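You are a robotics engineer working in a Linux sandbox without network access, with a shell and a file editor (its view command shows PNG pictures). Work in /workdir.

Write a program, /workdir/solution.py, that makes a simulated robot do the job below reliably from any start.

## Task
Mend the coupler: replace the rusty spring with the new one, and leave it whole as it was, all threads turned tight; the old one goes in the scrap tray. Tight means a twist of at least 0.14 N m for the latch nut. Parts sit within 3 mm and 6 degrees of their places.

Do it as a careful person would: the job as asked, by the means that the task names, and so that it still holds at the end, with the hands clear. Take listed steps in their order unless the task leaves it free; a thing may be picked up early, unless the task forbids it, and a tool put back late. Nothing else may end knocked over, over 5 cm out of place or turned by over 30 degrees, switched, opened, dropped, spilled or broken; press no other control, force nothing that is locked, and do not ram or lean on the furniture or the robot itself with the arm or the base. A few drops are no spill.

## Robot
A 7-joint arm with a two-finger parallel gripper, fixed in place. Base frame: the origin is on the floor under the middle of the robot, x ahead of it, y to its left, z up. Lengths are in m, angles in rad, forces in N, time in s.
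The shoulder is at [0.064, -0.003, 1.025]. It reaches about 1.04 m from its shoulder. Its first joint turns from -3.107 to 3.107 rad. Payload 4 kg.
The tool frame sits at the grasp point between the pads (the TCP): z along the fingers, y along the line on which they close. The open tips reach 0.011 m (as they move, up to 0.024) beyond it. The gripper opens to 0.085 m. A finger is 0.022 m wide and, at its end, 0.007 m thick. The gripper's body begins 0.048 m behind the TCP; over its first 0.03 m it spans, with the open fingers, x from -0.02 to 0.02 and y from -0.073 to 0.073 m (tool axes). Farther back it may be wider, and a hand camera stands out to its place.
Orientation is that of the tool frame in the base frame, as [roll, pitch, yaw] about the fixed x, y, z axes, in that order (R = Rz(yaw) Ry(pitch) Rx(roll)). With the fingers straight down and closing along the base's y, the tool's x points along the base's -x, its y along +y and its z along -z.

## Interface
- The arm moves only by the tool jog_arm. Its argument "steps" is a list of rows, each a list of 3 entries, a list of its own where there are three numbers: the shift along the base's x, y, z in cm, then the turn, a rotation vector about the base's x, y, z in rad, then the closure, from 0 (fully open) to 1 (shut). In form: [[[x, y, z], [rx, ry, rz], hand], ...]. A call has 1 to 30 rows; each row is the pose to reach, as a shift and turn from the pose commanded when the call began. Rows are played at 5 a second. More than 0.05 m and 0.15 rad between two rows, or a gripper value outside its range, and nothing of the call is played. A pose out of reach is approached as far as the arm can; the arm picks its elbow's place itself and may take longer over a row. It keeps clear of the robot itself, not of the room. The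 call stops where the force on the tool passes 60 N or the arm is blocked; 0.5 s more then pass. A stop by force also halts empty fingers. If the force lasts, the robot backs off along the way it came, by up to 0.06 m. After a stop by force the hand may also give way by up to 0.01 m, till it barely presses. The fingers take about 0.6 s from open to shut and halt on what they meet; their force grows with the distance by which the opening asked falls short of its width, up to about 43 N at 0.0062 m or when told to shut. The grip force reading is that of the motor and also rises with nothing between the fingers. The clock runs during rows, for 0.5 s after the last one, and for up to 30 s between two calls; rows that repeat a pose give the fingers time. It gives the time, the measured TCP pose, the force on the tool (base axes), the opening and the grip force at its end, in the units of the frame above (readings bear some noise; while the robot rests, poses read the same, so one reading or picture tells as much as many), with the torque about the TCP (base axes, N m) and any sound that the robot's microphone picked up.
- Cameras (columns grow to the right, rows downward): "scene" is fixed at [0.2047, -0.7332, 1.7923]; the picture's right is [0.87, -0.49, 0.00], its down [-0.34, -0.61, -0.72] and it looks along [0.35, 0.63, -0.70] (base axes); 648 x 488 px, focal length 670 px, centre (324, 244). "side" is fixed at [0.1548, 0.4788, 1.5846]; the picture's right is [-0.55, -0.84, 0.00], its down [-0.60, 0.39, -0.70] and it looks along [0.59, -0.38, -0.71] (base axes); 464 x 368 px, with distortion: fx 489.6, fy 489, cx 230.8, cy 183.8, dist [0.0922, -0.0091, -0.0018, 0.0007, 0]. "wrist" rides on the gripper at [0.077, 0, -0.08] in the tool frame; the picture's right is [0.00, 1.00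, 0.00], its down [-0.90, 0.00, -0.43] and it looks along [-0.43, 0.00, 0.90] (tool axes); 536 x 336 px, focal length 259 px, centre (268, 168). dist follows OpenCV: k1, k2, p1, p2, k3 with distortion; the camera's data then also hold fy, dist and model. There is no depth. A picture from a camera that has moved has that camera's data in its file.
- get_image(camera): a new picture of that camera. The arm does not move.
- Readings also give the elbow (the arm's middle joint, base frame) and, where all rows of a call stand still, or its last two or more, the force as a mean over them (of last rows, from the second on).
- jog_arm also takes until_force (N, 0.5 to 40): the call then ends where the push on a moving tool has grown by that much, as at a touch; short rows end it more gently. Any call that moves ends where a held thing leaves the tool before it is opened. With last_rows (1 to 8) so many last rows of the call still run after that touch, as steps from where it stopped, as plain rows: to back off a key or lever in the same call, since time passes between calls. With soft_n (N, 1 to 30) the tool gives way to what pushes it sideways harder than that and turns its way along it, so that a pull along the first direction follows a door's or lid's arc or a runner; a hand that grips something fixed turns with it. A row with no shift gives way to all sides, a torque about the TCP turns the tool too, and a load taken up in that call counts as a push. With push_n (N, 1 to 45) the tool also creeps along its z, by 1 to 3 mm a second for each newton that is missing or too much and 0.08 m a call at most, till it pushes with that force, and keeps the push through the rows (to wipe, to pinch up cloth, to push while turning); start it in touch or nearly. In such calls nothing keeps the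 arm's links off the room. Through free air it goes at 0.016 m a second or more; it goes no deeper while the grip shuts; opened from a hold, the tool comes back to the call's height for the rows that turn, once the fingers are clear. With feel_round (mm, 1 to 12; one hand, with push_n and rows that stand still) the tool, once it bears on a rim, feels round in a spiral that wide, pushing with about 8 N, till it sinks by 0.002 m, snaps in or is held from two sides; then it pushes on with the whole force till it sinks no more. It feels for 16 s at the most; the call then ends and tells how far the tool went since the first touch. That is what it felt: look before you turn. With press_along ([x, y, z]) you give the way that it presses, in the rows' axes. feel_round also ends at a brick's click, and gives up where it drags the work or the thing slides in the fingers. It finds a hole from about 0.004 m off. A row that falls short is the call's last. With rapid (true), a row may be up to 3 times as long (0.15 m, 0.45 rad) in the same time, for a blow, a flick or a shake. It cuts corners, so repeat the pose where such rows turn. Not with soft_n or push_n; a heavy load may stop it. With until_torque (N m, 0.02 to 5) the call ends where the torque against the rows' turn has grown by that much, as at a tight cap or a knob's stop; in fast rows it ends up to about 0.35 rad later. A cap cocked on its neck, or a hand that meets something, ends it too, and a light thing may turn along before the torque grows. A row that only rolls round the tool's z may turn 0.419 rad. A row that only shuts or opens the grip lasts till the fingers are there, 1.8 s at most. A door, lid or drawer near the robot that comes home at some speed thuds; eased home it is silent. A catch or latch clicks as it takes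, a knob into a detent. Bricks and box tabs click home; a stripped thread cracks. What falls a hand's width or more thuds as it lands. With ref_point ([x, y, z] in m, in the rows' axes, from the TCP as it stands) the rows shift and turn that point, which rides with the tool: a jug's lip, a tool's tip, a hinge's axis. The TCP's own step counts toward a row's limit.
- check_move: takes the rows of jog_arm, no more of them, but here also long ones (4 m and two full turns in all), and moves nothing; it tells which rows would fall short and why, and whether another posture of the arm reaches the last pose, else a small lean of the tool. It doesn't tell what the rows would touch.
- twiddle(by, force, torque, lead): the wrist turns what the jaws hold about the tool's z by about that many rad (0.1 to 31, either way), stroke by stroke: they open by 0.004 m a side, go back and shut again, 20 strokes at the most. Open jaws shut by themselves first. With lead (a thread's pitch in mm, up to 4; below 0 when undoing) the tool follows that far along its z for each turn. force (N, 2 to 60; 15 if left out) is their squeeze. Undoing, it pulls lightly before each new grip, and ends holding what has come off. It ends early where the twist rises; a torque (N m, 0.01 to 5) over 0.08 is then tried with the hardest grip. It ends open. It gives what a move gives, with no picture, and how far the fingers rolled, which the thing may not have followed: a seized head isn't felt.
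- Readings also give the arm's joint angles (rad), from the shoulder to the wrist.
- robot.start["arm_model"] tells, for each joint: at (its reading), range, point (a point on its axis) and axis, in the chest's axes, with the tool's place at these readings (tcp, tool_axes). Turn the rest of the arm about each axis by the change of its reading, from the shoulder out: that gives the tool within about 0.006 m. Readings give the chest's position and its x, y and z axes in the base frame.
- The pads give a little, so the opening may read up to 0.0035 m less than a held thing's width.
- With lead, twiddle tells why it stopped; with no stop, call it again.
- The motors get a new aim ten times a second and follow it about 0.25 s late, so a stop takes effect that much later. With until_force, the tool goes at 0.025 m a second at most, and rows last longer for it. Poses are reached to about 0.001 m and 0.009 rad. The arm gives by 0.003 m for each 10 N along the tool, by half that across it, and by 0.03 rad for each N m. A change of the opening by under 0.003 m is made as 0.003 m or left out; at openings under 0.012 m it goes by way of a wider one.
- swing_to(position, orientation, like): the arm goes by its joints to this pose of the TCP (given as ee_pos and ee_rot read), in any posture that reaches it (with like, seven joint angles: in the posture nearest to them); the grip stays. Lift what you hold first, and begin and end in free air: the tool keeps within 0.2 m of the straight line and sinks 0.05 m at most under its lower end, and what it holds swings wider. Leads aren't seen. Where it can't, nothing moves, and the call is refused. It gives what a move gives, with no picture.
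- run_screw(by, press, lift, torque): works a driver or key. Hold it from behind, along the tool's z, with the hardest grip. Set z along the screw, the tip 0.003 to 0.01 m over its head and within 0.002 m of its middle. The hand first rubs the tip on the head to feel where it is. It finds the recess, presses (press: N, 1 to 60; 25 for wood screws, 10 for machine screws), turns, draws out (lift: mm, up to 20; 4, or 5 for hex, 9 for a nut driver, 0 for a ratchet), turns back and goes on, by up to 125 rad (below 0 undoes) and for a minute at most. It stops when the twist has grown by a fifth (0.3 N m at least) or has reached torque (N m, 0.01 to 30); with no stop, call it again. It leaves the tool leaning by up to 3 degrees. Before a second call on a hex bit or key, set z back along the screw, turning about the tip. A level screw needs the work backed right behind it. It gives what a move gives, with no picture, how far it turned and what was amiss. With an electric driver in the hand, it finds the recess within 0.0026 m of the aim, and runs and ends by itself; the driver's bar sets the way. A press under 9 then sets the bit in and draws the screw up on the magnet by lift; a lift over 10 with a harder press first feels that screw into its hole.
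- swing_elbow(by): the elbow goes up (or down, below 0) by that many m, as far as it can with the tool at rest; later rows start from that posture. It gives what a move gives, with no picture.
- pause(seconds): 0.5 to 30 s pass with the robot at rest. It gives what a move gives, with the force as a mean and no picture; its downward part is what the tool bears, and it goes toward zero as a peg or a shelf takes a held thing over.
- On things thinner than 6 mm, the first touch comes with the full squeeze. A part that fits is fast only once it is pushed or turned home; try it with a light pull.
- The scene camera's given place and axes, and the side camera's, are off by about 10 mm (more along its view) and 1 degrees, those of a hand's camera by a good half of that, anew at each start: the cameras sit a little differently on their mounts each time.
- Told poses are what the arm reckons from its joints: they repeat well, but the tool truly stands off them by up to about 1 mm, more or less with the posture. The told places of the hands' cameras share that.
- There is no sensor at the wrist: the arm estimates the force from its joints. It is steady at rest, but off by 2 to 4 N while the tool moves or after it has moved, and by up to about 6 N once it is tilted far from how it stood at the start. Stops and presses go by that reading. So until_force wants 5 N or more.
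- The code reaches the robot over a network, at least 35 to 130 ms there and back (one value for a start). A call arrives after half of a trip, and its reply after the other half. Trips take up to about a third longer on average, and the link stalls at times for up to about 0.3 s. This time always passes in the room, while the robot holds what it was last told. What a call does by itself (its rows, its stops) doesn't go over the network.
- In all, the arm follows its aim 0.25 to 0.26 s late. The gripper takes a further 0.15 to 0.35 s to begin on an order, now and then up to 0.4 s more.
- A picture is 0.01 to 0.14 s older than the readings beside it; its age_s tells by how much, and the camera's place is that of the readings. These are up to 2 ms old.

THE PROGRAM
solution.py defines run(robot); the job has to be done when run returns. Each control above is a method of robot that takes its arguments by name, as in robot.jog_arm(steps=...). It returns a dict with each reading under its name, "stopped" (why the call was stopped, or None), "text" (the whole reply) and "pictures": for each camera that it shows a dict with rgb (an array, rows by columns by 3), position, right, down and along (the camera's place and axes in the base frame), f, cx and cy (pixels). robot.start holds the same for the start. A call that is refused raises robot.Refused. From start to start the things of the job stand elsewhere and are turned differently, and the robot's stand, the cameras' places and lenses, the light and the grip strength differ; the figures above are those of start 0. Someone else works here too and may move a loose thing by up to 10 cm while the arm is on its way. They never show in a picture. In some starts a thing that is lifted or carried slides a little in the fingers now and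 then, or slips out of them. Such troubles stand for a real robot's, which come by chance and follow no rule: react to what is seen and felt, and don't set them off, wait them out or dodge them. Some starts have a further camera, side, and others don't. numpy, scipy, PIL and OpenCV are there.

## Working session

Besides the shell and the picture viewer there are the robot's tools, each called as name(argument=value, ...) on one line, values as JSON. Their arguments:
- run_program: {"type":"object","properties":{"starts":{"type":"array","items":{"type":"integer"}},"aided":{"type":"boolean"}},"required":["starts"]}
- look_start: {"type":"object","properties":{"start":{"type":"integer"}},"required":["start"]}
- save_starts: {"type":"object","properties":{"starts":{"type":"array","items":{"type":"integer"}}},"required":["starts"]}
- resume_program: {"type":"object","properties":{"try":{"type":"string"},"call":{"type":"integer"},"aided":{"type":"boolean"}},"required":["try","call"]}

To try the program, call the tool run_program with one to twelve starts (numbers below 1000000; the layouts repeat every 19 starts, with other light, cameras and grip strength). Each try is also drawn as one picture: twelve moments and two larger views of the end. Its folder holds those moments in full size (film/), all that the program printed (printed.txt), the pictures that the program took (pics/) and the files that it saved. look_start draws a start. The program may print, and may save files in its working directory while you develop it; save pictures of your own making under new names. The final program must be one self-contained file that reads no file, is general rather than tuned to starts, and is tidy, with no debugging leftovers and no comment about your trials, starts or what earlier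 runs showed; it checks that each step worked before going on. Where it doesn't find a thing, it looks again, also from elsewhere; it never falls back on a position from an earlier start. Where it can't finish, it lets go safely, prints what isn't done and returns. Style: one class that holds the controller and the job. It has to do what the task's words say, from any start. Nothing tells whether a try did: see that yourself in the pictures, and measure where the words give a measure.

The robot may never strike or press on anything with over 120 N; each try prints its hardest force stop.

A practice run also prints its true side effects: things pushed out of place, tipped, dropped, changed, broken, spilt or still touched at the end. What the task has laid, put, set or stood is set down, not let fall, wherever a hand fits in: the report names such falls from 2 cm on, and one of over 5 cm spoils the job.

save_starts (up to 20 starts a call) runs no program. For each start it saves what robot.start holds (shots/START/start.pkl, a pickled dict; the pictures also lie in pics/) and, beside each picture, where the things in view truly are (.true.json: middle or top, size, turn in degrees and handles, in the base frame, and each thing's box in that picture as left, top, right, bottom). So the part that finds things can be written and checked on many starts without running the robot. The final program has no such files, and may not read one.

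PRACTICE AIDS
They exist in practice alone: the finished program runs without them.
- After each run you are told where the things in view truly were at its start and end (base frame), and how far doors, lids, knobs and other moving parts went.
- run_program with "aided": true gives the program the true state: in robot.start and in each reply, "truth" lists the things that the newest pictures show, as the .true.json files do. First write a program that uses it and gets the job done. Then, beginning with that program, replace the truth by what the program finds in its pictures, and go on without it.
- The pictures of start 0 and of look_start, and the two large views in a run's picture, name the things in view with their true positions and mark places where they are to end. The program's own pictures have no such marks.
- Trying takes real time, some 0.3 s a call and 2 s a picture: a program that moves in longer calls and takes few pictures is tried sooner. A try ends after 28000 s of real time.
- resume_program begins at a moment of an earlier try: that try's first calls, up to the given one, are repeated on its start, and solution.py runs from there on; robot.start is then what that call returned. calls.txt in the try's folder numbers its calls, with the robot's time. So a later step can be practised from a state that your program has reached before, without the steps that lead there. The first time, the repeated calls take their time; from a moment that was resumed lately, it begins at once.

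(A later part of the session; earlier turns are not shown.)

View /workdir/v/a.png

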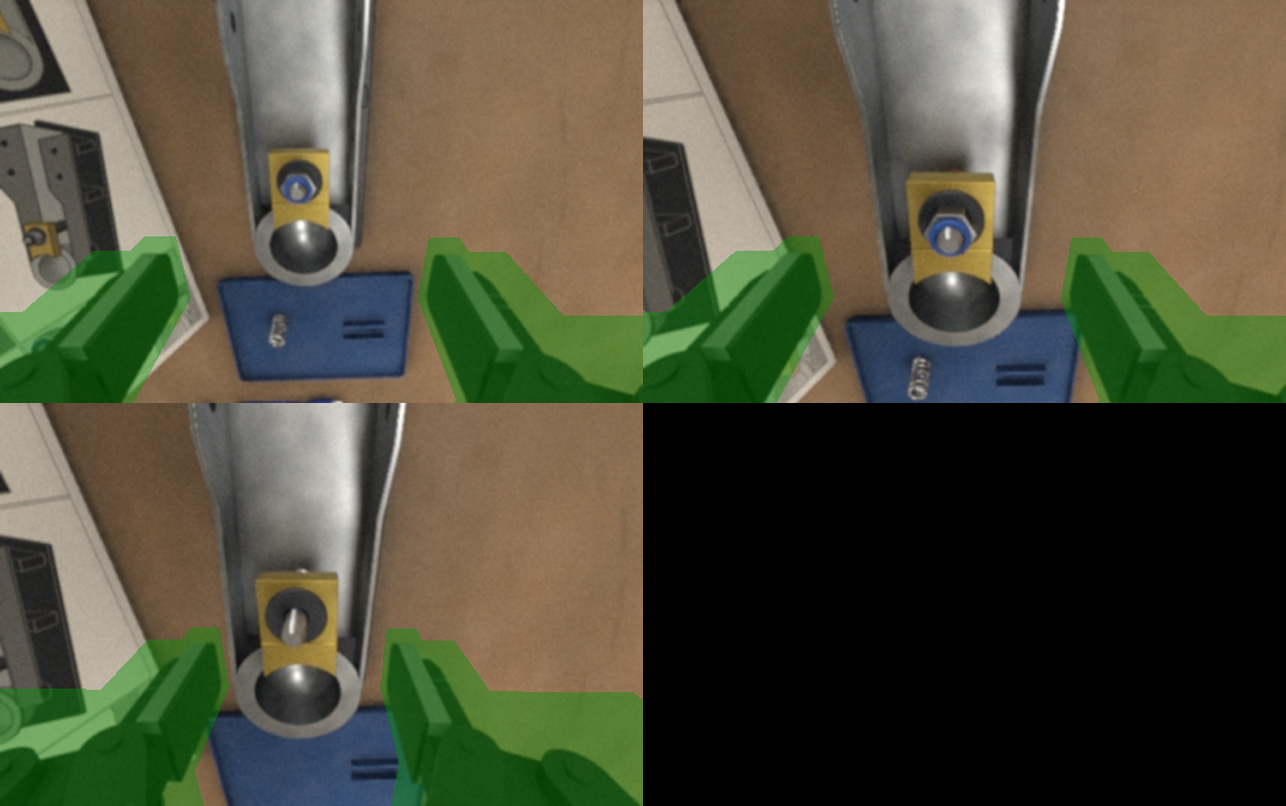

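```bash
cd /workdir && wc -l src/*.py && cat src/a_head.py && cat src/b_vision.py
```

```text
  326 src/a_head.py
  484 src/b_vision.py
  843 src/c_job.py
 1653 total
"""Mend the ball coupler: swap its rusty latch spring for the new one.

On the coupler's stud sit, from the bottom up: spring, clamp, washer, nut. The stud's frame has its
origin on top of the stud and its x toward the coupler's tail. A part's frame has its origin in the
middle of its hole, on its underside.
"""
import contextlib
import functools
import itertools
import math
from types import SimpleNamespace

import cv2
import numpy as np
from scipy.ndimage import distance_transform_edt, map_coordinates
from scipy.optimize import least_squares
from scipy.spatial.transform import Rotation

MM = 0.001
UP = np.array([0.0, 0.0, 1.0])

# The arm: its shoulder, the hand's length from the wrist to the TCP, and how far the wrist may go.
SHOULDER = np.array([0.06, 0.0, 1.025])
HAND_LENGTH = 0.3095
WRIST_REACH = 0.72
FULL_OPENING = 85 * MM
FINGER_WIDTH = 22 * MM
# How far the hand may tilt about its closing line near the bench, with its camera down and up.
LEAST_TILT, MOST_TILT = -0.62, 1.0
# How far a part may slide in the fingers without being lost.
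SLIDE = 10 * MM
# Fingers that shut farther than this hold no part.
LEAST_WIDTH = 11 * MM

# The bench's height is a first guess that a touch on the stud corrects.
BENCH_Z = 0.740
BENCH_COLOUR = np.array([137.5, 110.0, 82.0])
STUD_TOP = 117 * MM
TRAY_FLOOR, TRAY_RIM = 4 * MM, 22 * MM
# A nut that is not yet screwed on rests this far below the stud's top.
THREAD_START = -9 * MM
PITCH_MM = 1.5
TIGHT_TORQUE = 0.3

# Each part's size, where its underside sits below the stud's top, how far above its underside the fingertips grip it,
# how wide they open for that, and the score at which a picture is taken to show it.
PARTS = {
    "old spring": SimpleNamespace(width=17.6 * MM, height=34 * MM, seat=-67 * MM, grip=18 * MM, opening=30 * MM, score=0.35),
    "new spring": SimpleNamespace(width=17.6 * MM, height=34 * MM, seat=-67 * MM, grip=18 * MM, opening=32 * MM, score=0.62),
    "clamp": SimpleNamespace(width=38 * MM, height=12 * MM, seat=-33 * MM, grip=1 * MM, opening=50 * MM, score=0.45),
    "washer": SimpleNamespace(width=30 * MM, height=3 * MM, seat=-21 * MM, grip=0.8 * MM, opening=35 * MM, score=0.6),
    "nut": SimpleNamespace(width=19 * MM, height=14 * MM, seat=-18 * MM, grip=1 * MM, opening=32 * MM, score=0.5),
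}

# The middle and the half sides of the box round the clamp.
CLAMP_MIDDLE, CLAMP_HALF = np.array([-9.5, 0, 6]) * MM, np.array([27.5, 19, 6]) * MM

# The coupler as boxes (lower and upper corner, mm, in the stud's frame): base plate, cup, channel floor, walls, stud.
COUPLER = np.array([[[-111, -55, -117], [146, 55, -106]], [[-96, -37, -106], [-21, 37, -35]], [[-21, -38, -106], [150, 38, -67]],
                    [[-58, -38, -67], [45, -33, -35]], [[-58, 33, -67], [45, 38, -35]],
                    [[45, -38, -67], [150, -33, -13]], [[45, 33, -67], [150, 38, -13]], [[-5, -5, -67], [5, 5, 0]]]) * MM
# Where a part can come to rest on the coupler (mm): from x, to x, half width, level. These are the cup, the channel and the base plate.
LEDGES = np.array([[-80, -36, 22, -58], [-21, 150, 33, -67], [-111, 146, 55, -106]]) * MM


# ---------------------------------------------------------------- geometry
def wrap(angle, period=2 * math.pi):
    return (angle + period / 2) % period - period / 2


def heading(angle):
    return np.array([math.cos(angle), math.sin(angle), 0.0])


def bearing(point):
    """The direction of a point as seen from the shoulder."""
    return math.atan2(point[1] - SHOULDER[1], point[0] - SHOULDER[0])


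def apart(one, other):
    """Level distance between points."""
    return np.linalg.norm((np.asarray(one) - other)[..., :2], axis=-1)


def at(point, z):
    return np.array([point[0], point[1], z])


def turn(vector):
    return Rotation.from_rotvec(vector).as_matrix()


def turn_between(start, end):
    return Rotation.from_matrix(end[:3, :3] @ start[:3, :3].T).as_rotvec()


def swing(start, end):
    """The shortest rotation vector from one unit vector to another."""
    axis = np.cross(start, end)
    size = np.linalg.norm(axis)
    return axis / size * math.atan2(size, start @ end) if size > 1e-9 else np.zeros(3)


def frame(position, axes=None):
    pose = np.eye(4)
    pose[:3, 3] = position
    if axes is not None:
        pose[:3, :3] = axes
    return pose


def upright(position, yaw=0.0):
    return frame(position, turn(UP * yaw))


def shifted(pose, shift):
    return frame(shift) @ pose


def raised(pose, z):
    return frame(at(pose[:3, 3], z), pose[:3, :3])


def nudge(pose, step):
    """The pose after a shift and a turn (six numbers) in its own axes."""
    return pose @ frame(step[:3], turn(step[3:]))


def carry(pose, points):
    return np.asarray(points) @ pose[:3, :3].T + pose[:3, 3]


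def yaw_of(pose):
    return math.atan2(pose[1, 0], pose[0, 0])


def box_corners(xs, ys, zs):
    return np.array([[x, y, z] for x in xs for y in ys for z in zs])


def circle(radius, z, count=24):
    angles = np.arange(count) * 2 * math.pi / count
    return np.stack([radius * np.cos(angles), radius * np.sin(angles), np.full(count, z)], 1)


def cylinder(radius, low, high):
    return np.vstack([circle(radius, low), circle(radius, high)])


# ---------------------------------------------------------------- the hand
def tool_pose(position, azimuth, lean=(0.0, 0.0, 0.0)):
    """Fingers down with the camera toward `azimuth`, then leant by a rotation vector."""
    c, s = math.cos(azimuth), math.sin(azimuth)
    return frame(position, turn(lean) @ np.array([[c, s, 0.0], [s, -c, 0.0], [0.0, 0.0, -1.0]]))


def tilted(tool, tilt):
    """The tool pose turned about its closing line, so that the camera goes up."""
    return nudge(tool, [0, 0, 0, 0, tilt, 0])


def drawn_back(tool, z):
    """The tool pose moved, as steeply as can be square to its closing line, till the TCP is at this height."""
    way = UP - tool[:3, 1] * tool[2, 1]
    return shifted(tool, way * (z - tool[2, 3]) / way[2])


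def tilt_of(tool):
    return math.asin(tool[2, 0])


def azimuth_and_lean(tool):
    lean = swing(-UP, tool[:3, 2])
    return yaw_of(turn(-lean) @ tool[:3, :3]), lean


def outward_lean(position, angle):
    return np.cross(-UP, heading(bearing(position))) * angle


def wrist_of(tool):
    return tool[:3, 3] - HAND_LENGTH * tool[:3, 2]


def reachable(tool, shifts=0.0):
    return np.linalg.norm(wrist_of(tool) + shifts - SHOULDER, axis=-1) <= WRIST_REACH


def within_reach(tool):
    """The same tool pose, leant outward about the TCP as far as the arm needs."""
    for angle in np.arange(0, 1.0, 0.01):
        leant = frame(tool[:3, 3], turn(outward_lean(tool[:3, 3], angle)) @ tool[:3, :3])
        if reachable(leant):
            break
    return leant


def tip_reach(opening):
    """How far the fingertips stand beyond the TCP."""
    return MM * float(np.interp(opening / MM, [0, 15, 25, 35, 45, 60, 85], [24.5, 24.6, 24.3, 23.4, 22.2, 19.2, 11.3]))


def finger_solids(tool, opening):
    """Boxes that enclose the fingers as the hand camera sees them."""
    half, tip = opening / 2, tip_reach(opening)
    boxes = []
    for side in (-1, 1):
        boxes.append(box_corners((-13 * MM, 13 * MM), (side * (half - MM), side * (half + 9 * MM)), (tip - 40 * MM, tip + 2 * MM)))
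        boxes.append(box_corners((-15 * MM, 15 * MM), (side * half, side * (half + 18 * MM)), (tip - 50 * MM, tip - 9 * MM)))
        boxes.append(box_corners((-21 * MM, 21 * MM), (side * (half - 4 * MM), side * (half + 45 * MM)), (-70 * MM, tip - 39 * MM)))
    return [carry(tool, box) for box in boxes]


@functools.cache
def hand_points(opening):
    """Points on the fingers and their way as they shut, the gripper's body, the camera and the wrist, in the tool frame."""
    half, tip = opening / 2 / MM, tip_reach(opening) / MM
    sections = np.array([(-78, 30, 64 + 0.22 * half), (-63, 20, 58 + 0.37 * half), (-48, 20, 50 + 0.54 * half), (-33, 19, 41 + 0.7 * half),
                         (tip - 42, 15, half + 22), (tip - 26, 13, half + 16), (tip - 12, 12, half + 14), (tip, 11, half + 7)])
    points = [box_corners((60, 88), np.linspace(-45, 45, 5), (-72,)), box_corners((100, -68), (-45, 0, 45), (-97,))]
    points += [circle(50, z, 12) for z in (-105, -150, -200, -250, -310, -350)]
    for z in np.linspace(-78, tip, 18):
        x, y = (np.interp(z, sections[:, 0], sections[:, k]) for k in (1, 2))
        ys = np.linspace(half - 5, y, 4 if z > -20 else 7)
        points.append(box_corners(np.linspace(-x, x, 5), [*ys, *-ys], (z,)))
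    return np.vstack(points) * MM


# ---------------------------------------------------------------- the parts
def solid(part):
    """The corners of a part's convex hull."""
    size = PARTS[part]
    if part == "clamp":
        return CLAMP_MIDDLE + CLAMP_HALF * box_corners(*[(-1, 1)] * 3)
    if part == "nut":
        return np.vstack([circle(10.97 * MM, 0, 6), circle(10.97 * MM, 10.8 * MM, 6), circle(8 * MM, size.height)])
    return cylinder(size.width / 2, 0, size.height)


def middle(part, pose):
    return carry(pose, UP * PARTS[part].height / 2)


def lowest(part, pose):
    return carry(pose, solid(part))[:, 2].min()


def highest(part, pose):
    return carry(pose, solid(part))[:, 2].max()


def resting_poses(part, place):
    """The ways in which a part can rest on a level surface, with its middle over this place."""
    ways = [(0.0, 0.0)]
    if "spring" in part:
        ways += [(math.pi / 2, yaw) for yaw in np.arange(18) * math.pi / 18]
    if part == "nut":
        ways = [(pitch, yaw) for pitch in (0.0, math.pi) for yaw in np.arange(4) * math.pi / 12]
        ways += [(math.pi / 2, yaw) for yaw in np.arange(24) * math.pi / 12]
    poses = [frame(np.zeros(3), Rotation.from_euler("zyz", [math.pi / 2, pitch, yaw]).as_matrix()) for pitch, yaw in ways]
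    return [shifted(pose, place - at(middle(part, pose), lowest(part, pose))) for pose in poses]


def opening_for(part, pose, tool):
    """The opening at which the fingers just pass a resting part."""
    if part == "washer":
        return PARTS[part].opening
    across = carry(np.linalg.inv(tool) @ pose, solid(part))[:, 1]
    return min(round(2 * np.abs(across).max() + 11 * MM, 3), FULL_OPENING)


def standing(pose):
    return abs(pose[2, 2]) > 0.9


def right_way_up(part, pose):
    return pose[2, 2] > 0.9 or (standing(pose) and part != "nut")


def grip_pose(part, pose, azimuth, tilt=0.0, side=0.0):
    """The tool pose that grips a resting part, which then sits `side` along the tool's x."""
    rise = middle(part, pose)[2] - lowest(part, pose) - (PARTS[part].grip if standing(pose) else 1 * MM)
    depth = (rise - (FINGER_WIDTH / 2 + side * np.sign(tilt)) * abs(math.sin(tilt))) / math.cos(tilt)
    return tilted(tool_pose(middle(part, pose), azimuth), tilt) @ frame([-side, 0, depth - tip_reach(PARTS[part].width)])


def box_grips(pose):
    """Grips more or less square to any two faces of the clamp, however it lies."""
    box = pose @ frame(CLAMP_MIDDLE)
    for across in [*box[:3, :3].T, *-box[:3, :3].T]:
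        level = tool_pose(box[:3, 3], math.atan2(across[0], -across[1]))
        square = frame(box[:3, 3], turn(swing(level[:3, 1], across)) @ level[:3, :3])
        for roll, tilt, twist in itertools.product((0.0, 0.3, -0.3), (0.0, 0.3, -0.3, 0.6), (0.0, 0.35, -0.35, 0.7, -0.7)):
            middled = nudge(square, [0, 0, 0, roll, tilt, twist])
            if abs(middled[2, 1]) > 0.6 or (roll and twist):
                continue
            opening = opening_for("clamp", pose, middled)
            tips = box_corners((-FINGER_WIDTH / 2, FINGER_WIDTH / 2), (-opening / 2, opening / 2), (0,))
            for side, depth in itertools.product((0, 8, -8, 16, -16), (5, 1, -5, -12)):
                ends = middled @ frame([side * MM, 0, depth * MM])
                pinched = carry(np.linalg.inv(box) @ ends, -3 * MM * UP)
                if np.all(np.abs(pinched) < CLAMP_HALF) and carry(ends, tips)[:, 2].min() > lowest("clamp", pose) + 0.5 * MM:
                    yield ends @ frame(-UP * tip_reach(opening - 11 * MM))


def placing_pose(part, hold, place, azimuth, tilt):
    """The tool pose at which a held part, or else a fingertip, meets the surface at `place`."""
    tool = tilted(tool_pose(np.zeros(3), azimuth), tilt)
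    tips = carry(tool, box_corners((-FINGER_WIDTH / 2, FINGER_WIDTH / 2), (0,), (tip_reach(PARTS[part].width),)))
    return shifted(tool, place - at(middle(part, tool @ hold), min(lowest(part, tool @ hold), tips[:, 2].min())))


def righting_tilt(part, hold, tilt):
    """The tilt that lays the clamp lowest, or gives another part, gripped at `tilt`, a quarter turn toward upright if it can."""
    if part == "clamp":
        return min(np.arange(-12, 21) / 20, key=lambda angle: carry(placing_pose(part, hold, 0 * UP, 0.0, angle) @ hold, CLAMP_MIDDLE)[2] + 2 * MM * abs(angle))
    turned = float(np.clip(tilt - math.copysign(math.pi / 2, tilt), LEAST_TILT, MOST_TILT))
    before, after = ((tilted(tool_pose(np.zeros(3), 0.0), angle) @ hold)[2, 2] for angle in (tilt, turned))
    gain = after - before if part == "nut" else abs(after) - abs(before)
    return turned if abs(turned - tilt) > 1.39 and gain > 0.5 else tilt


def turning_grips(part, pose, azimuths):
    """The grips, with the camera toward one of these azimuths, from which a fallen part can be turned toward upright."""
    grips = [grip_pose(part, pose, azimuth, tilt, -math.copysign(3 * MM, tilt)) for azimuth in azimuths for tilt in (-0.57, -0.42, 0.8, 0.95)]
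    return [tool for tool in grips if righting_tilt(part, np.linalg.inv(tool) @ pose, tilt_of(tool)) != tilt_of(tool)]

# ---------------------------------------------------------------- pictures
def colour_gains(picture):
    """Factors on red, green and blue that give the bench top its usual colour."""
    r, g, b = cv2.split(picture["rgb"].astype(np.float32))
    bench = (r > 1.1 * g) & (r < 1.45 * g) & (b < 0.87 * g) & (b > 0.62 * g) & (g > 40)
    return BENCH_COLOUR / np.median(picture["rgb"][bench], axis=0) if bench.mean() > 0.04 else np.ones(3)


def make_view(picture, gains):
    """A picture with its colours balanced and its lens straightened."""
    rgb = cv2.GaussianBlur((picture["rgb"] * gains).astype(np.float32), (0, 0), 0.6)
    lens = np.array([[picture["f"], 0, picture["cx"]], [0, picture.get("fy", picture["f"]), picture["cy"]], [0, 0, 1.0]])
    if np.any(picture.get("dist", 0)):
        rgb = cv2.undistort(rgb, lens, np.asarray(picture["dist"], float))
    axes = Rotation.from_matrix(np.stack([picture[k] for k in ("right", "down", "along")], 1)).as_matrix()
    return SimpleNamespace(rgb=rgb, lens=lens, pose=frame(picture["position"], axes), hidden=np.zeros(rgb.shape[:2], np.uint8))


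def project(view, points, pose=None):
    pose = view.pose if pose is None else pose
    local = (np.asarray(points) - pose[:3, 3]) @ pose[:3, :3]
    return (local / np.maximum(local[..., 2:], 1e-3) @ view.lens.T)[..., :2]
< truncated lines 355-557 >
def nose_first(views, pose):
    """The clamp's pose, or that turned end for end: whichever puts its hole and its hollow nose where less brass shows."""
    hollows = box_corners((-35, -33, -2, 2), (-3, 3), (6,)) * MM
    return min((pose, pose @ upright(2 * at(CLAMP_MIDDLE, 0), math.pi)), key=lambda one: sum(
        map_coordinates(tint(view, "brass"), project(view, carry(one, hollows)).T[::-1], order=1).sum() for view in views))


def fit_flat(view, part, guess):
    """The exact pose of a part that stands near a guess and on its level, or None where too little of its outline shows."""
    pose, share, _ = fit_outline(view, [(part, 0)], guess, [3 * MM, 3 * MM, 0.01 * MM, 0.001, 0.001, 0.1 if part == "clamp" else 0.001])
    return upright(pose[:3, 3], yaw_of(pose)) if share > (0.7 if part == "clamp" else 0.5) else None


def brass_patches(view, z):
    """Middles (on this level) and convex outlines (in pixels) of the brass patches that are as big and as stout as the clamp."""
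    mask = (tint(view, "dark brass") > 0.5) | ((tint(view, "brass") > 0.5) & (view.rgb[..., 1] > 100))
    labels = cv2.connectedComponents(closed(mask.astype(np.uint8)))[1] * opened(mask, 5)
    found = []
    for patch in (labels == k for k in np.unique(labels)[1:]):
        hull = cv2.convexHull(cv2.findNonZero(patch.astype(np.uint8))).reshape(-1, 2)
        centre, sides, _ = cv2.minAreaRect(on_level(view, hull, z)[:, :2].astype(np.float32))
        if min(sides) > 12 * MM and 30 * MM < max(sides) < 110 * MM and patch.sum() > 0.4 * cv2.contourArea(hull):
            found.append((at(centre, z), hull))
    return found


def fit_box(views, place):
    """The clamp's pose, however it lies, from its silhouettes near a place in several views; None where they do not suit it."""
    eyes, rays, normal, moment = [], [], 0.0, 0.0
    for view in views:
        centre, hull = min(brass_patches(view, place[2]), key=lambda patch: apart(patch[0], place), default=(None, None))
        if centre is None or apart(centre, place) > 60 * MM:
            continue
        lengths = np.append(0, np.cumsum(np.linalg.norm(np.roll(hull, -1, 0) - hull, axis=1)))
        pixels = np.column_stack([np.interp(np.arange(40) * lengths[-1] / 40, lengths, np.append(line, line[0])) for line in hull.T])
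        blind = cv2.dilate(view.hidden, np.ones((7, 7)), borderValue=1)
        rays.append(on_level(view, pixels[map_coordinates(blind, pixels.T[::-1], order=0) == 0], 0.0) - view.pose[:3, 3])
        eyes.append(np.tile(view.pose[:3, 3], (len(rays[-1]), 1)))
        sight = centre - view.pose[:3, 3]
        across = np.eye(3) - np.outer(sight, sight) / (sight @ sight)
        normal, moment = normal + across, moment + across @ centre
    if len(rays) < 2:
        return None
    eyes, rays = np.vstack(eyes), np.vstack(rays)

    def clearance(x):
        """How far each ray passes the box, in mm. A ray that cuts it counts less, since the box may be hidden there."""
        axes = turn(x[3:] / 30)
        normals = np.cross((rays @ axes)[:, None], np.eye(3))
        offsets = np.abs(np.sum(normals * ((eyes - x[:3] * MM) @ axes)[:, None], 2)) - np.abs(normals) @ CLAMP_HALF
        gaps = np.max(offsets / np.maximum(np.linalg.norm(normals, axis=2), 1e-6), 1) / MM
        return np.maximum(gaps, 0.5 * gaps)

    turns = [(yaw, pitch, roll) for yaw in (0, 45, 90, 135) for pitch, roll in ((0, 0), (50, 0), (-50, 0), (0, 50), (0, -50), (0, 90), (85, 0))]
    starts = [np.append(np.linalg.solve(normal, moment) / MM, 30 * vector) for vector in Rotation.from_euler("ZYX", turns, degrees=True).as_rotvec()]
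    best = min((least_squares(clearance, start, loss="soft_l1", f_scale=0.7, max_nfev=30) for start in starts), key=lambda fit: fit.cost)
    axes = turn(best.x[3:] / 30)
    pose = frame(best.x[:3] * MM, axes if axes[2, 2] > 0 else axes * [1, -1, -1]) @ frame(-CLAMP_MIDDLE)
    return nose_first(views, pose) if np.percentile(np.abs(best.fun), 70) < 1.2 else None


def find_tray(view, bench_z):
    """Middle, yaw and half sides of the red tray's rim, or None where it isn't seen whole."""
    for contour in cv2.findContours((tint(view, "red") > 0.5).astype(np.uint8), cv2.RETR_EXTERNAL, cv2.CHAIN_APPROX_SIMPLE)[0]:
        centre, sides, angle = cv2.minAreaRect(on_level(view, contour[:, 0], bench_z + TRAY_RIM)[:, :2].astype(np.float32))
        if 0.115 < min(sides) < 0.145 and 0.145 < max(sides) < 0.18:
            return SimpleNamespace(pose=upright(at(centre, bench_z + TRAY_FLOOR), math.radians(angle)), half=np.array(sides) / 2)
    return None


def pixels_per_metre(view, point):
    return view.lens[0, 0] / max((point - view.pose[:3, 3]) @ view.pose[:3, 2], 0.05)


def edge_field(rgb):
    """The edges of a picture as cosine and sine of twice their angle, and as a strength that levels off at 1."""
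    gx, gy = (cv2.Sobel(rgb, cv2.CV_32F, *order) / 8 for order in ((1, 0), (0, 1)))
    xx, yy, xy = (gx * gx).mean(2), (gy * gy).mean(2), (gx * gy).mean(2)
    return np.dstack([xx - yy, 2 * xy, xx + yy]) / (xx + yy + (1.5 + 0.025 * rgb.mean(2)) ** 2)[..., None]


def cues(view, part, steel, scale):
    """The layers in which a part is matched, and a map of where to try that; `steel` masks the coupler."""
    edges = edge_field(view.rgb) * (view.hidden == 0)[..., None]
    mean = cv2.GaussianBlur(edges, (0, 0), 6 * MM * scale)
    knotty = mean[..., 2] - np.hypot(mean[..., 0], mean[..., 1])
    if part in ("nut", "washer"):
        return np.dstack([edges[..., :2], tint(view, "blue"), tint(view, "grey") * (steel == 0)]), knotty
    if part == "new spring":
        green = view.rgb[..., 1]
        rough = cv2.morphologyEx(green, cv2.MORPH_GRADIENT, np.ones((3, 3))) / (cv2.blur(green, (5, 5)) + 20)
        coloured = cv2.dilate(np.maximum(tint(view, "rust"), tint(view, "brass")), np.ones((3, 3)))
        rough = np.clip((rough - 0.1) / 0.15, 0, 1) * (view.hidden == 0)
        layer = np.where(steel > 0, rough * (1 - coloured), np.sqrt(rough * closed(tint(view, "grey"))))
    else:
        layer = tint(view, "rust")
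    size = 2 * round(1.6 * MM * scale) + 1
    layer = cv2.morphologyEx(layer.astype(np.float32), cv2.MORPH_CLOSE, np.ones((size, size)))
    return layer[..., None], np.minimum(cv2.GaussianBlur(layer, (0, 0), 6 * MM * scale), knotty)


def template(view, part, pose, corner, size):
    """Weights on the layers of `cues` for a part at this pose, in a square of the picture, and the score without any cue."""
    canvas = np.zeros((size, size, 3), np.uint8)

    def fill(points, colour):
        pixels = cv2.convexHull((16 * (project(view, carry(pose, points)) - corner)).round().astype(np.int32))
        cv2.fillConvexPoly(canvas, pixels, colour, cv2.LINE_AA, 4)

    fill(solid(part), (255, 255, 255))
    inside = canvas[..., 0] > 200
    away = distance_transform_edt(~inside) / pixels_per_metre(view, pose[:3, 3])
    ring = (away > MM) & (away < 7 * MM)
    ring = ring / max(ring.sum(), 1)
    if "spring" in part:
        return (inside / max(inside.sum(), 1) - ring)[..., None], 0.0
    eye = carry(np.linalg.inv(pose), view.pose[:3, 3])
    height = PARTS[part].height
    if part == "nut":
        canvas[:] = 0
        hexagon, collar = solid(part)[:12], cylinder(8 * MM, 10.8 * MM, height)
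        fill(collar, (0, 0, 255))
        fill(hexagon, (255, 255, 255))
        for k in range(6):
            if eye @ heading((k + 0.5) * math.pi / 3) > 9.5 * MM:
                fill(hexagon[[k, (k + 1) % 6, k + 6, (k + 1) % 6 + 6]], (60 + 50 * (k % 3),) * 3)
        if eye[2] > 10.8 * MM:
            fill(collar, (0, 0, 255))
    if not 0 < eye[2] < height:
        fill(circle(5.7 * MM, height * (eye[2] > 0)), (0, 0, 0))
    picture = cv2.GaussianBlur(canvas.astype(np.float32), (0, 0), 0.6)
    edges = edge_field(picture / 8)
    blue = (picture[..., 2] - picture[..., 0]) / 255
    weight = 0.8 / max(inside.sum(), 1)
    return np.dstack([1.4 * edges[..., :2] / max(edges[..., 2].sum(), 1), weight * (3 * blue - inside), -0.6 * ring]), -weight * blue.sum()


def coiled(view, pose):
    """How well the edges on a spring at this pose run round its axis, from -1 to 1."""
    rings = np.vstack([circle(8 * MM, z) for z in np.linspace(3 * MM, 31 * MM, 15)])
    eye = carry(np.linalg.inv(pose), view.pose[:3, 3])[:2]
    rings = rings[rings[:, :2] @ eye > 4 * MM * np.linalg.norm(eye)]
    pixels = project(view, carry(pose, rings))
    angle = 2 * np.arctan2(*(project(view, carry(pose, rings @ turn(UP * 0.01))) - pixels).T[::-1])
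    cosine, sine = (map_coordinates(layer, pixels.T[::-1], order=1) for layer in cv2.split(edge_field(view.rgb))[:2])
    return -float(np.mean(cosine * np.cos(angle) + sine * np.sin(angle)))


def match(view, layers, part, poses, reach):
    """Of these poses, each slid on its level by up to `reach`, the one that suits the layers best, and a score up to about 1."""
    centre = middle(part, poses[0])
    scale = pixels_per_metre(view, centre)
    half, margin = math.ceil(0.032 * scale), math.ceil(reach * scale)
    corner = project(view, centre).round() - half
    size = 2 * (half + margin) + 1
    window = cv2.warpAffine(layers.astype(np.float32), np.hstack([np.eye(2), margin - corner[:, None]]), (size, size))
    best = (-math.inf, None)
    for pose in poses:
        weights, base = template(view, part, pose, corner, 2 * half + 1)
        _, score, _, shift = cv2.minMaxLoc(cv2.matchTemplate(window, weights.astype(np.float32), cv2.TM_CCORR))
        place = middle(part, pose)
        found = shifted(pose, on_level(view, project(view, place) + shift - margin, place[2]) - place)
        best = max(best, (score + base, found), key=lambda item: item[0])
    return best[1], best[0] + (0.5 * coiled(view, best[1]) if part == "new spring" else 0.0)


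def find_on_stud(view, part, seat):
    """The pose of a part that a view shows on the stud, at or near its seat, or None."""
    if "spring" in part:
        layers, _ = cues(view, part, np.ones_like(view.hidden), pixels_per_metre(view, seat[:3, 3]))
        return seat if match(view, layers, part, [seat], 2 * MM)[1] > PARTS[part].score - 0.1 else None
    guesses = [shifted(seat, UP * lift * MM) for lift in ((0, 5, 10) if part == "nut" else (0,))]
    if part == "clamp":
        guesses = [seat, match_clamp(view, seat[:3, 3], 0.06)[0]]
    spread = [2 * MM, 2 * MM, 3 * MM if part == "nut" else 0.5 * MM, 0.02, 0.02, 0.1]
    if part == "nut":
        spread[:2] = 0.3 * MM, 0.3 * MM
    pose, share, _ = max((fit_outline(view, [(part, 0)], guess, spread) for guess in guesses), key=lambda fit: fit[1])
    return upright(at(seat[:3, 3], pose[2, 3]), yaw_of(pose)) if share > 0.5 and apart(pose[:3, 3], seat[:3, 3]) < 5 * MM else None


def track_coupler(before, now, stud, guess):
    """The stud's pose in a second view, which is matched to a first one along the coupler's walls and cup; None where they differ."""
    points = box_corners(np.arange(-110, 140, 1.5), np.arange(-48, 49, 1.5), (-28,)) * MM
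    points = points[(np.abs(points[:, 1]) > 31 * MM) | (points[:, 0] < -75 * MM)]

    def sample(view, image, pose):
        return map_coordinates(image, project(view, carry(pose, points)).T[::-1], order=1, cval=1)

    def moved(x):
        return guess @ upright(at(x * MM, 0), x[2] * 0.01)

    x = np.zeros(3)
    for blur in (8, 3, 1):
        first, second = (cv2.GaussianBlur(np.tanh((view.rgb[..., 0] - view.rgb[..., 2]) / (view.rgb[..., 1] + 20) * 2), (0, 0), blur) for view in (before, now))
        seen = sample(before, before.hidden, stud) + sample(now, now.hidden, moved(x)) == 0
        wanted = sample(before, first, stud)
        fit = least_squares(lambda x: (sample(now, second, moved(x)) - wanted)[seen], x, loss="soft_l1", f_scale=0.05, diff_step=None, max_nfev=25)
        x = fit.x
    return moved(x), np.abs(fit.fun).mean()


def peaks(image, spacing, least):
    """Pixels at which an image is highest within `spacing` pixels, highest first."""
    size = 2 * int(spacing) + 1
    rows, columns = np.nonzero((image >= cv2.dilate(image, np.ones((size, size)))) & (image > least))
    return np.column_stack([columns, rows])[np.argsort(-image[rows, columns])]


# ---------------------------------------------------------------- hand camera calibration
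def pad_outline(opening):
    """The inner and rear edges of the two grey fingertips, in the tool frame, and their directions."""
    rear = tip_reach(opening) - 38.8 * MM
    points, along = [], []
    for side in (-1, 1):
        points += [[11 * MM, side * (opening / 2 + 2 * MM), rear + z * MM] for z in np.linspace(4, 34, 12)]
        points += [[11 * MM, side * (opening / 2 + y * MM), rear] for y in np.linspace(3.2, 6.2, 5)]
        along += [[0, 0, -side]] * 12 + [[0, 1, 0]] * 5
    return np.array(points), np.array(along, float)


def find_pads(views):
    """Edges of the open fingertips in each view, after a search over the camera's shift on its mount."""
    points, along = pad_outline(views[0].opening)
    inward = np.where(along[:, 1:2] > 0, [0, 0, 1], np.sign(points[:, 1:2]) * [0, 1, 0]) * 1.4 * MM
    shifts = np.stack(np.meshgrid(*[np.arange(-24, 25) * MM] * 2, np.arange(-34, 35, 2) * MM), -1).reshape(-1, 1, 3)
    score = np.inf
    for view in views:
        grey, dark = (map_coordinates(view.rgb[..., 1], project(view, carry(view.tool, points + way * inward - shifts), view.told).T[::-1],
                                      order=0, cval=255).T for way in (1, -1))
        score = np.minimum(score, np.clip((grey - dark) / (grey + dark + 10), -0.1, 0.25) * (dark < 80) * (grey < 255))
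    shift = shifts[np.argmax(score.mean(1)), 0]
    found = []
    for view in views:
        moved = SimpleNamespace(lens=view.lens, pose=frame(view.told[:3, 3] + view.tool[:3, :3] @ shift, view.told[:3, :3]))
        found.append(find_edges(moved, 2 * view.rgb[..., 1], view.tool, points, along, 4, 0 * view.hidden))
    return found


def calibrate(views, stack_edges, stack, height_spread):
    """The camera's error on its mount, the stack's pose and the misfit in pixels, from views in like postures."""
    pads = find_pads(views)
    scale = np.array([MM] * 3 + [0.01] * 3)

    def misfit(x):
        pose = upright(stack[:3, 3] + x[6:9] * MM, yaw_of(stack) + x[9] * 0.01)
        rows = []
        for view, on_stack, on_pads in zip(views, stack_edges, pads):
            camera = nudge(view.told, x[:6] * scale)
            rows += [edge_errors(view, on_stack, pose, camera), edge_errors(view, on_pads, view.tool, camera)]
        return np.concatenate(rows + [x[:3] / 12, x[3:6] / 1.2, x[8:9] * MM / height_spread])

    fit = least_squares(misfit, np.zeros(10), loss="soft_l1", f_scale=0.5)
    pose = upright(stack[:3, 3] + fit.x[6:9] * MM, yaw_of(stack) + fit.x[9] * 0.01)
    enough = min(len(edges.points) for edges in pads) >= 12
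    return fit.x[:6] * scale, pose, float(np.percentile(np.abs(fit.fun), 75)) if enough else math.inf
```

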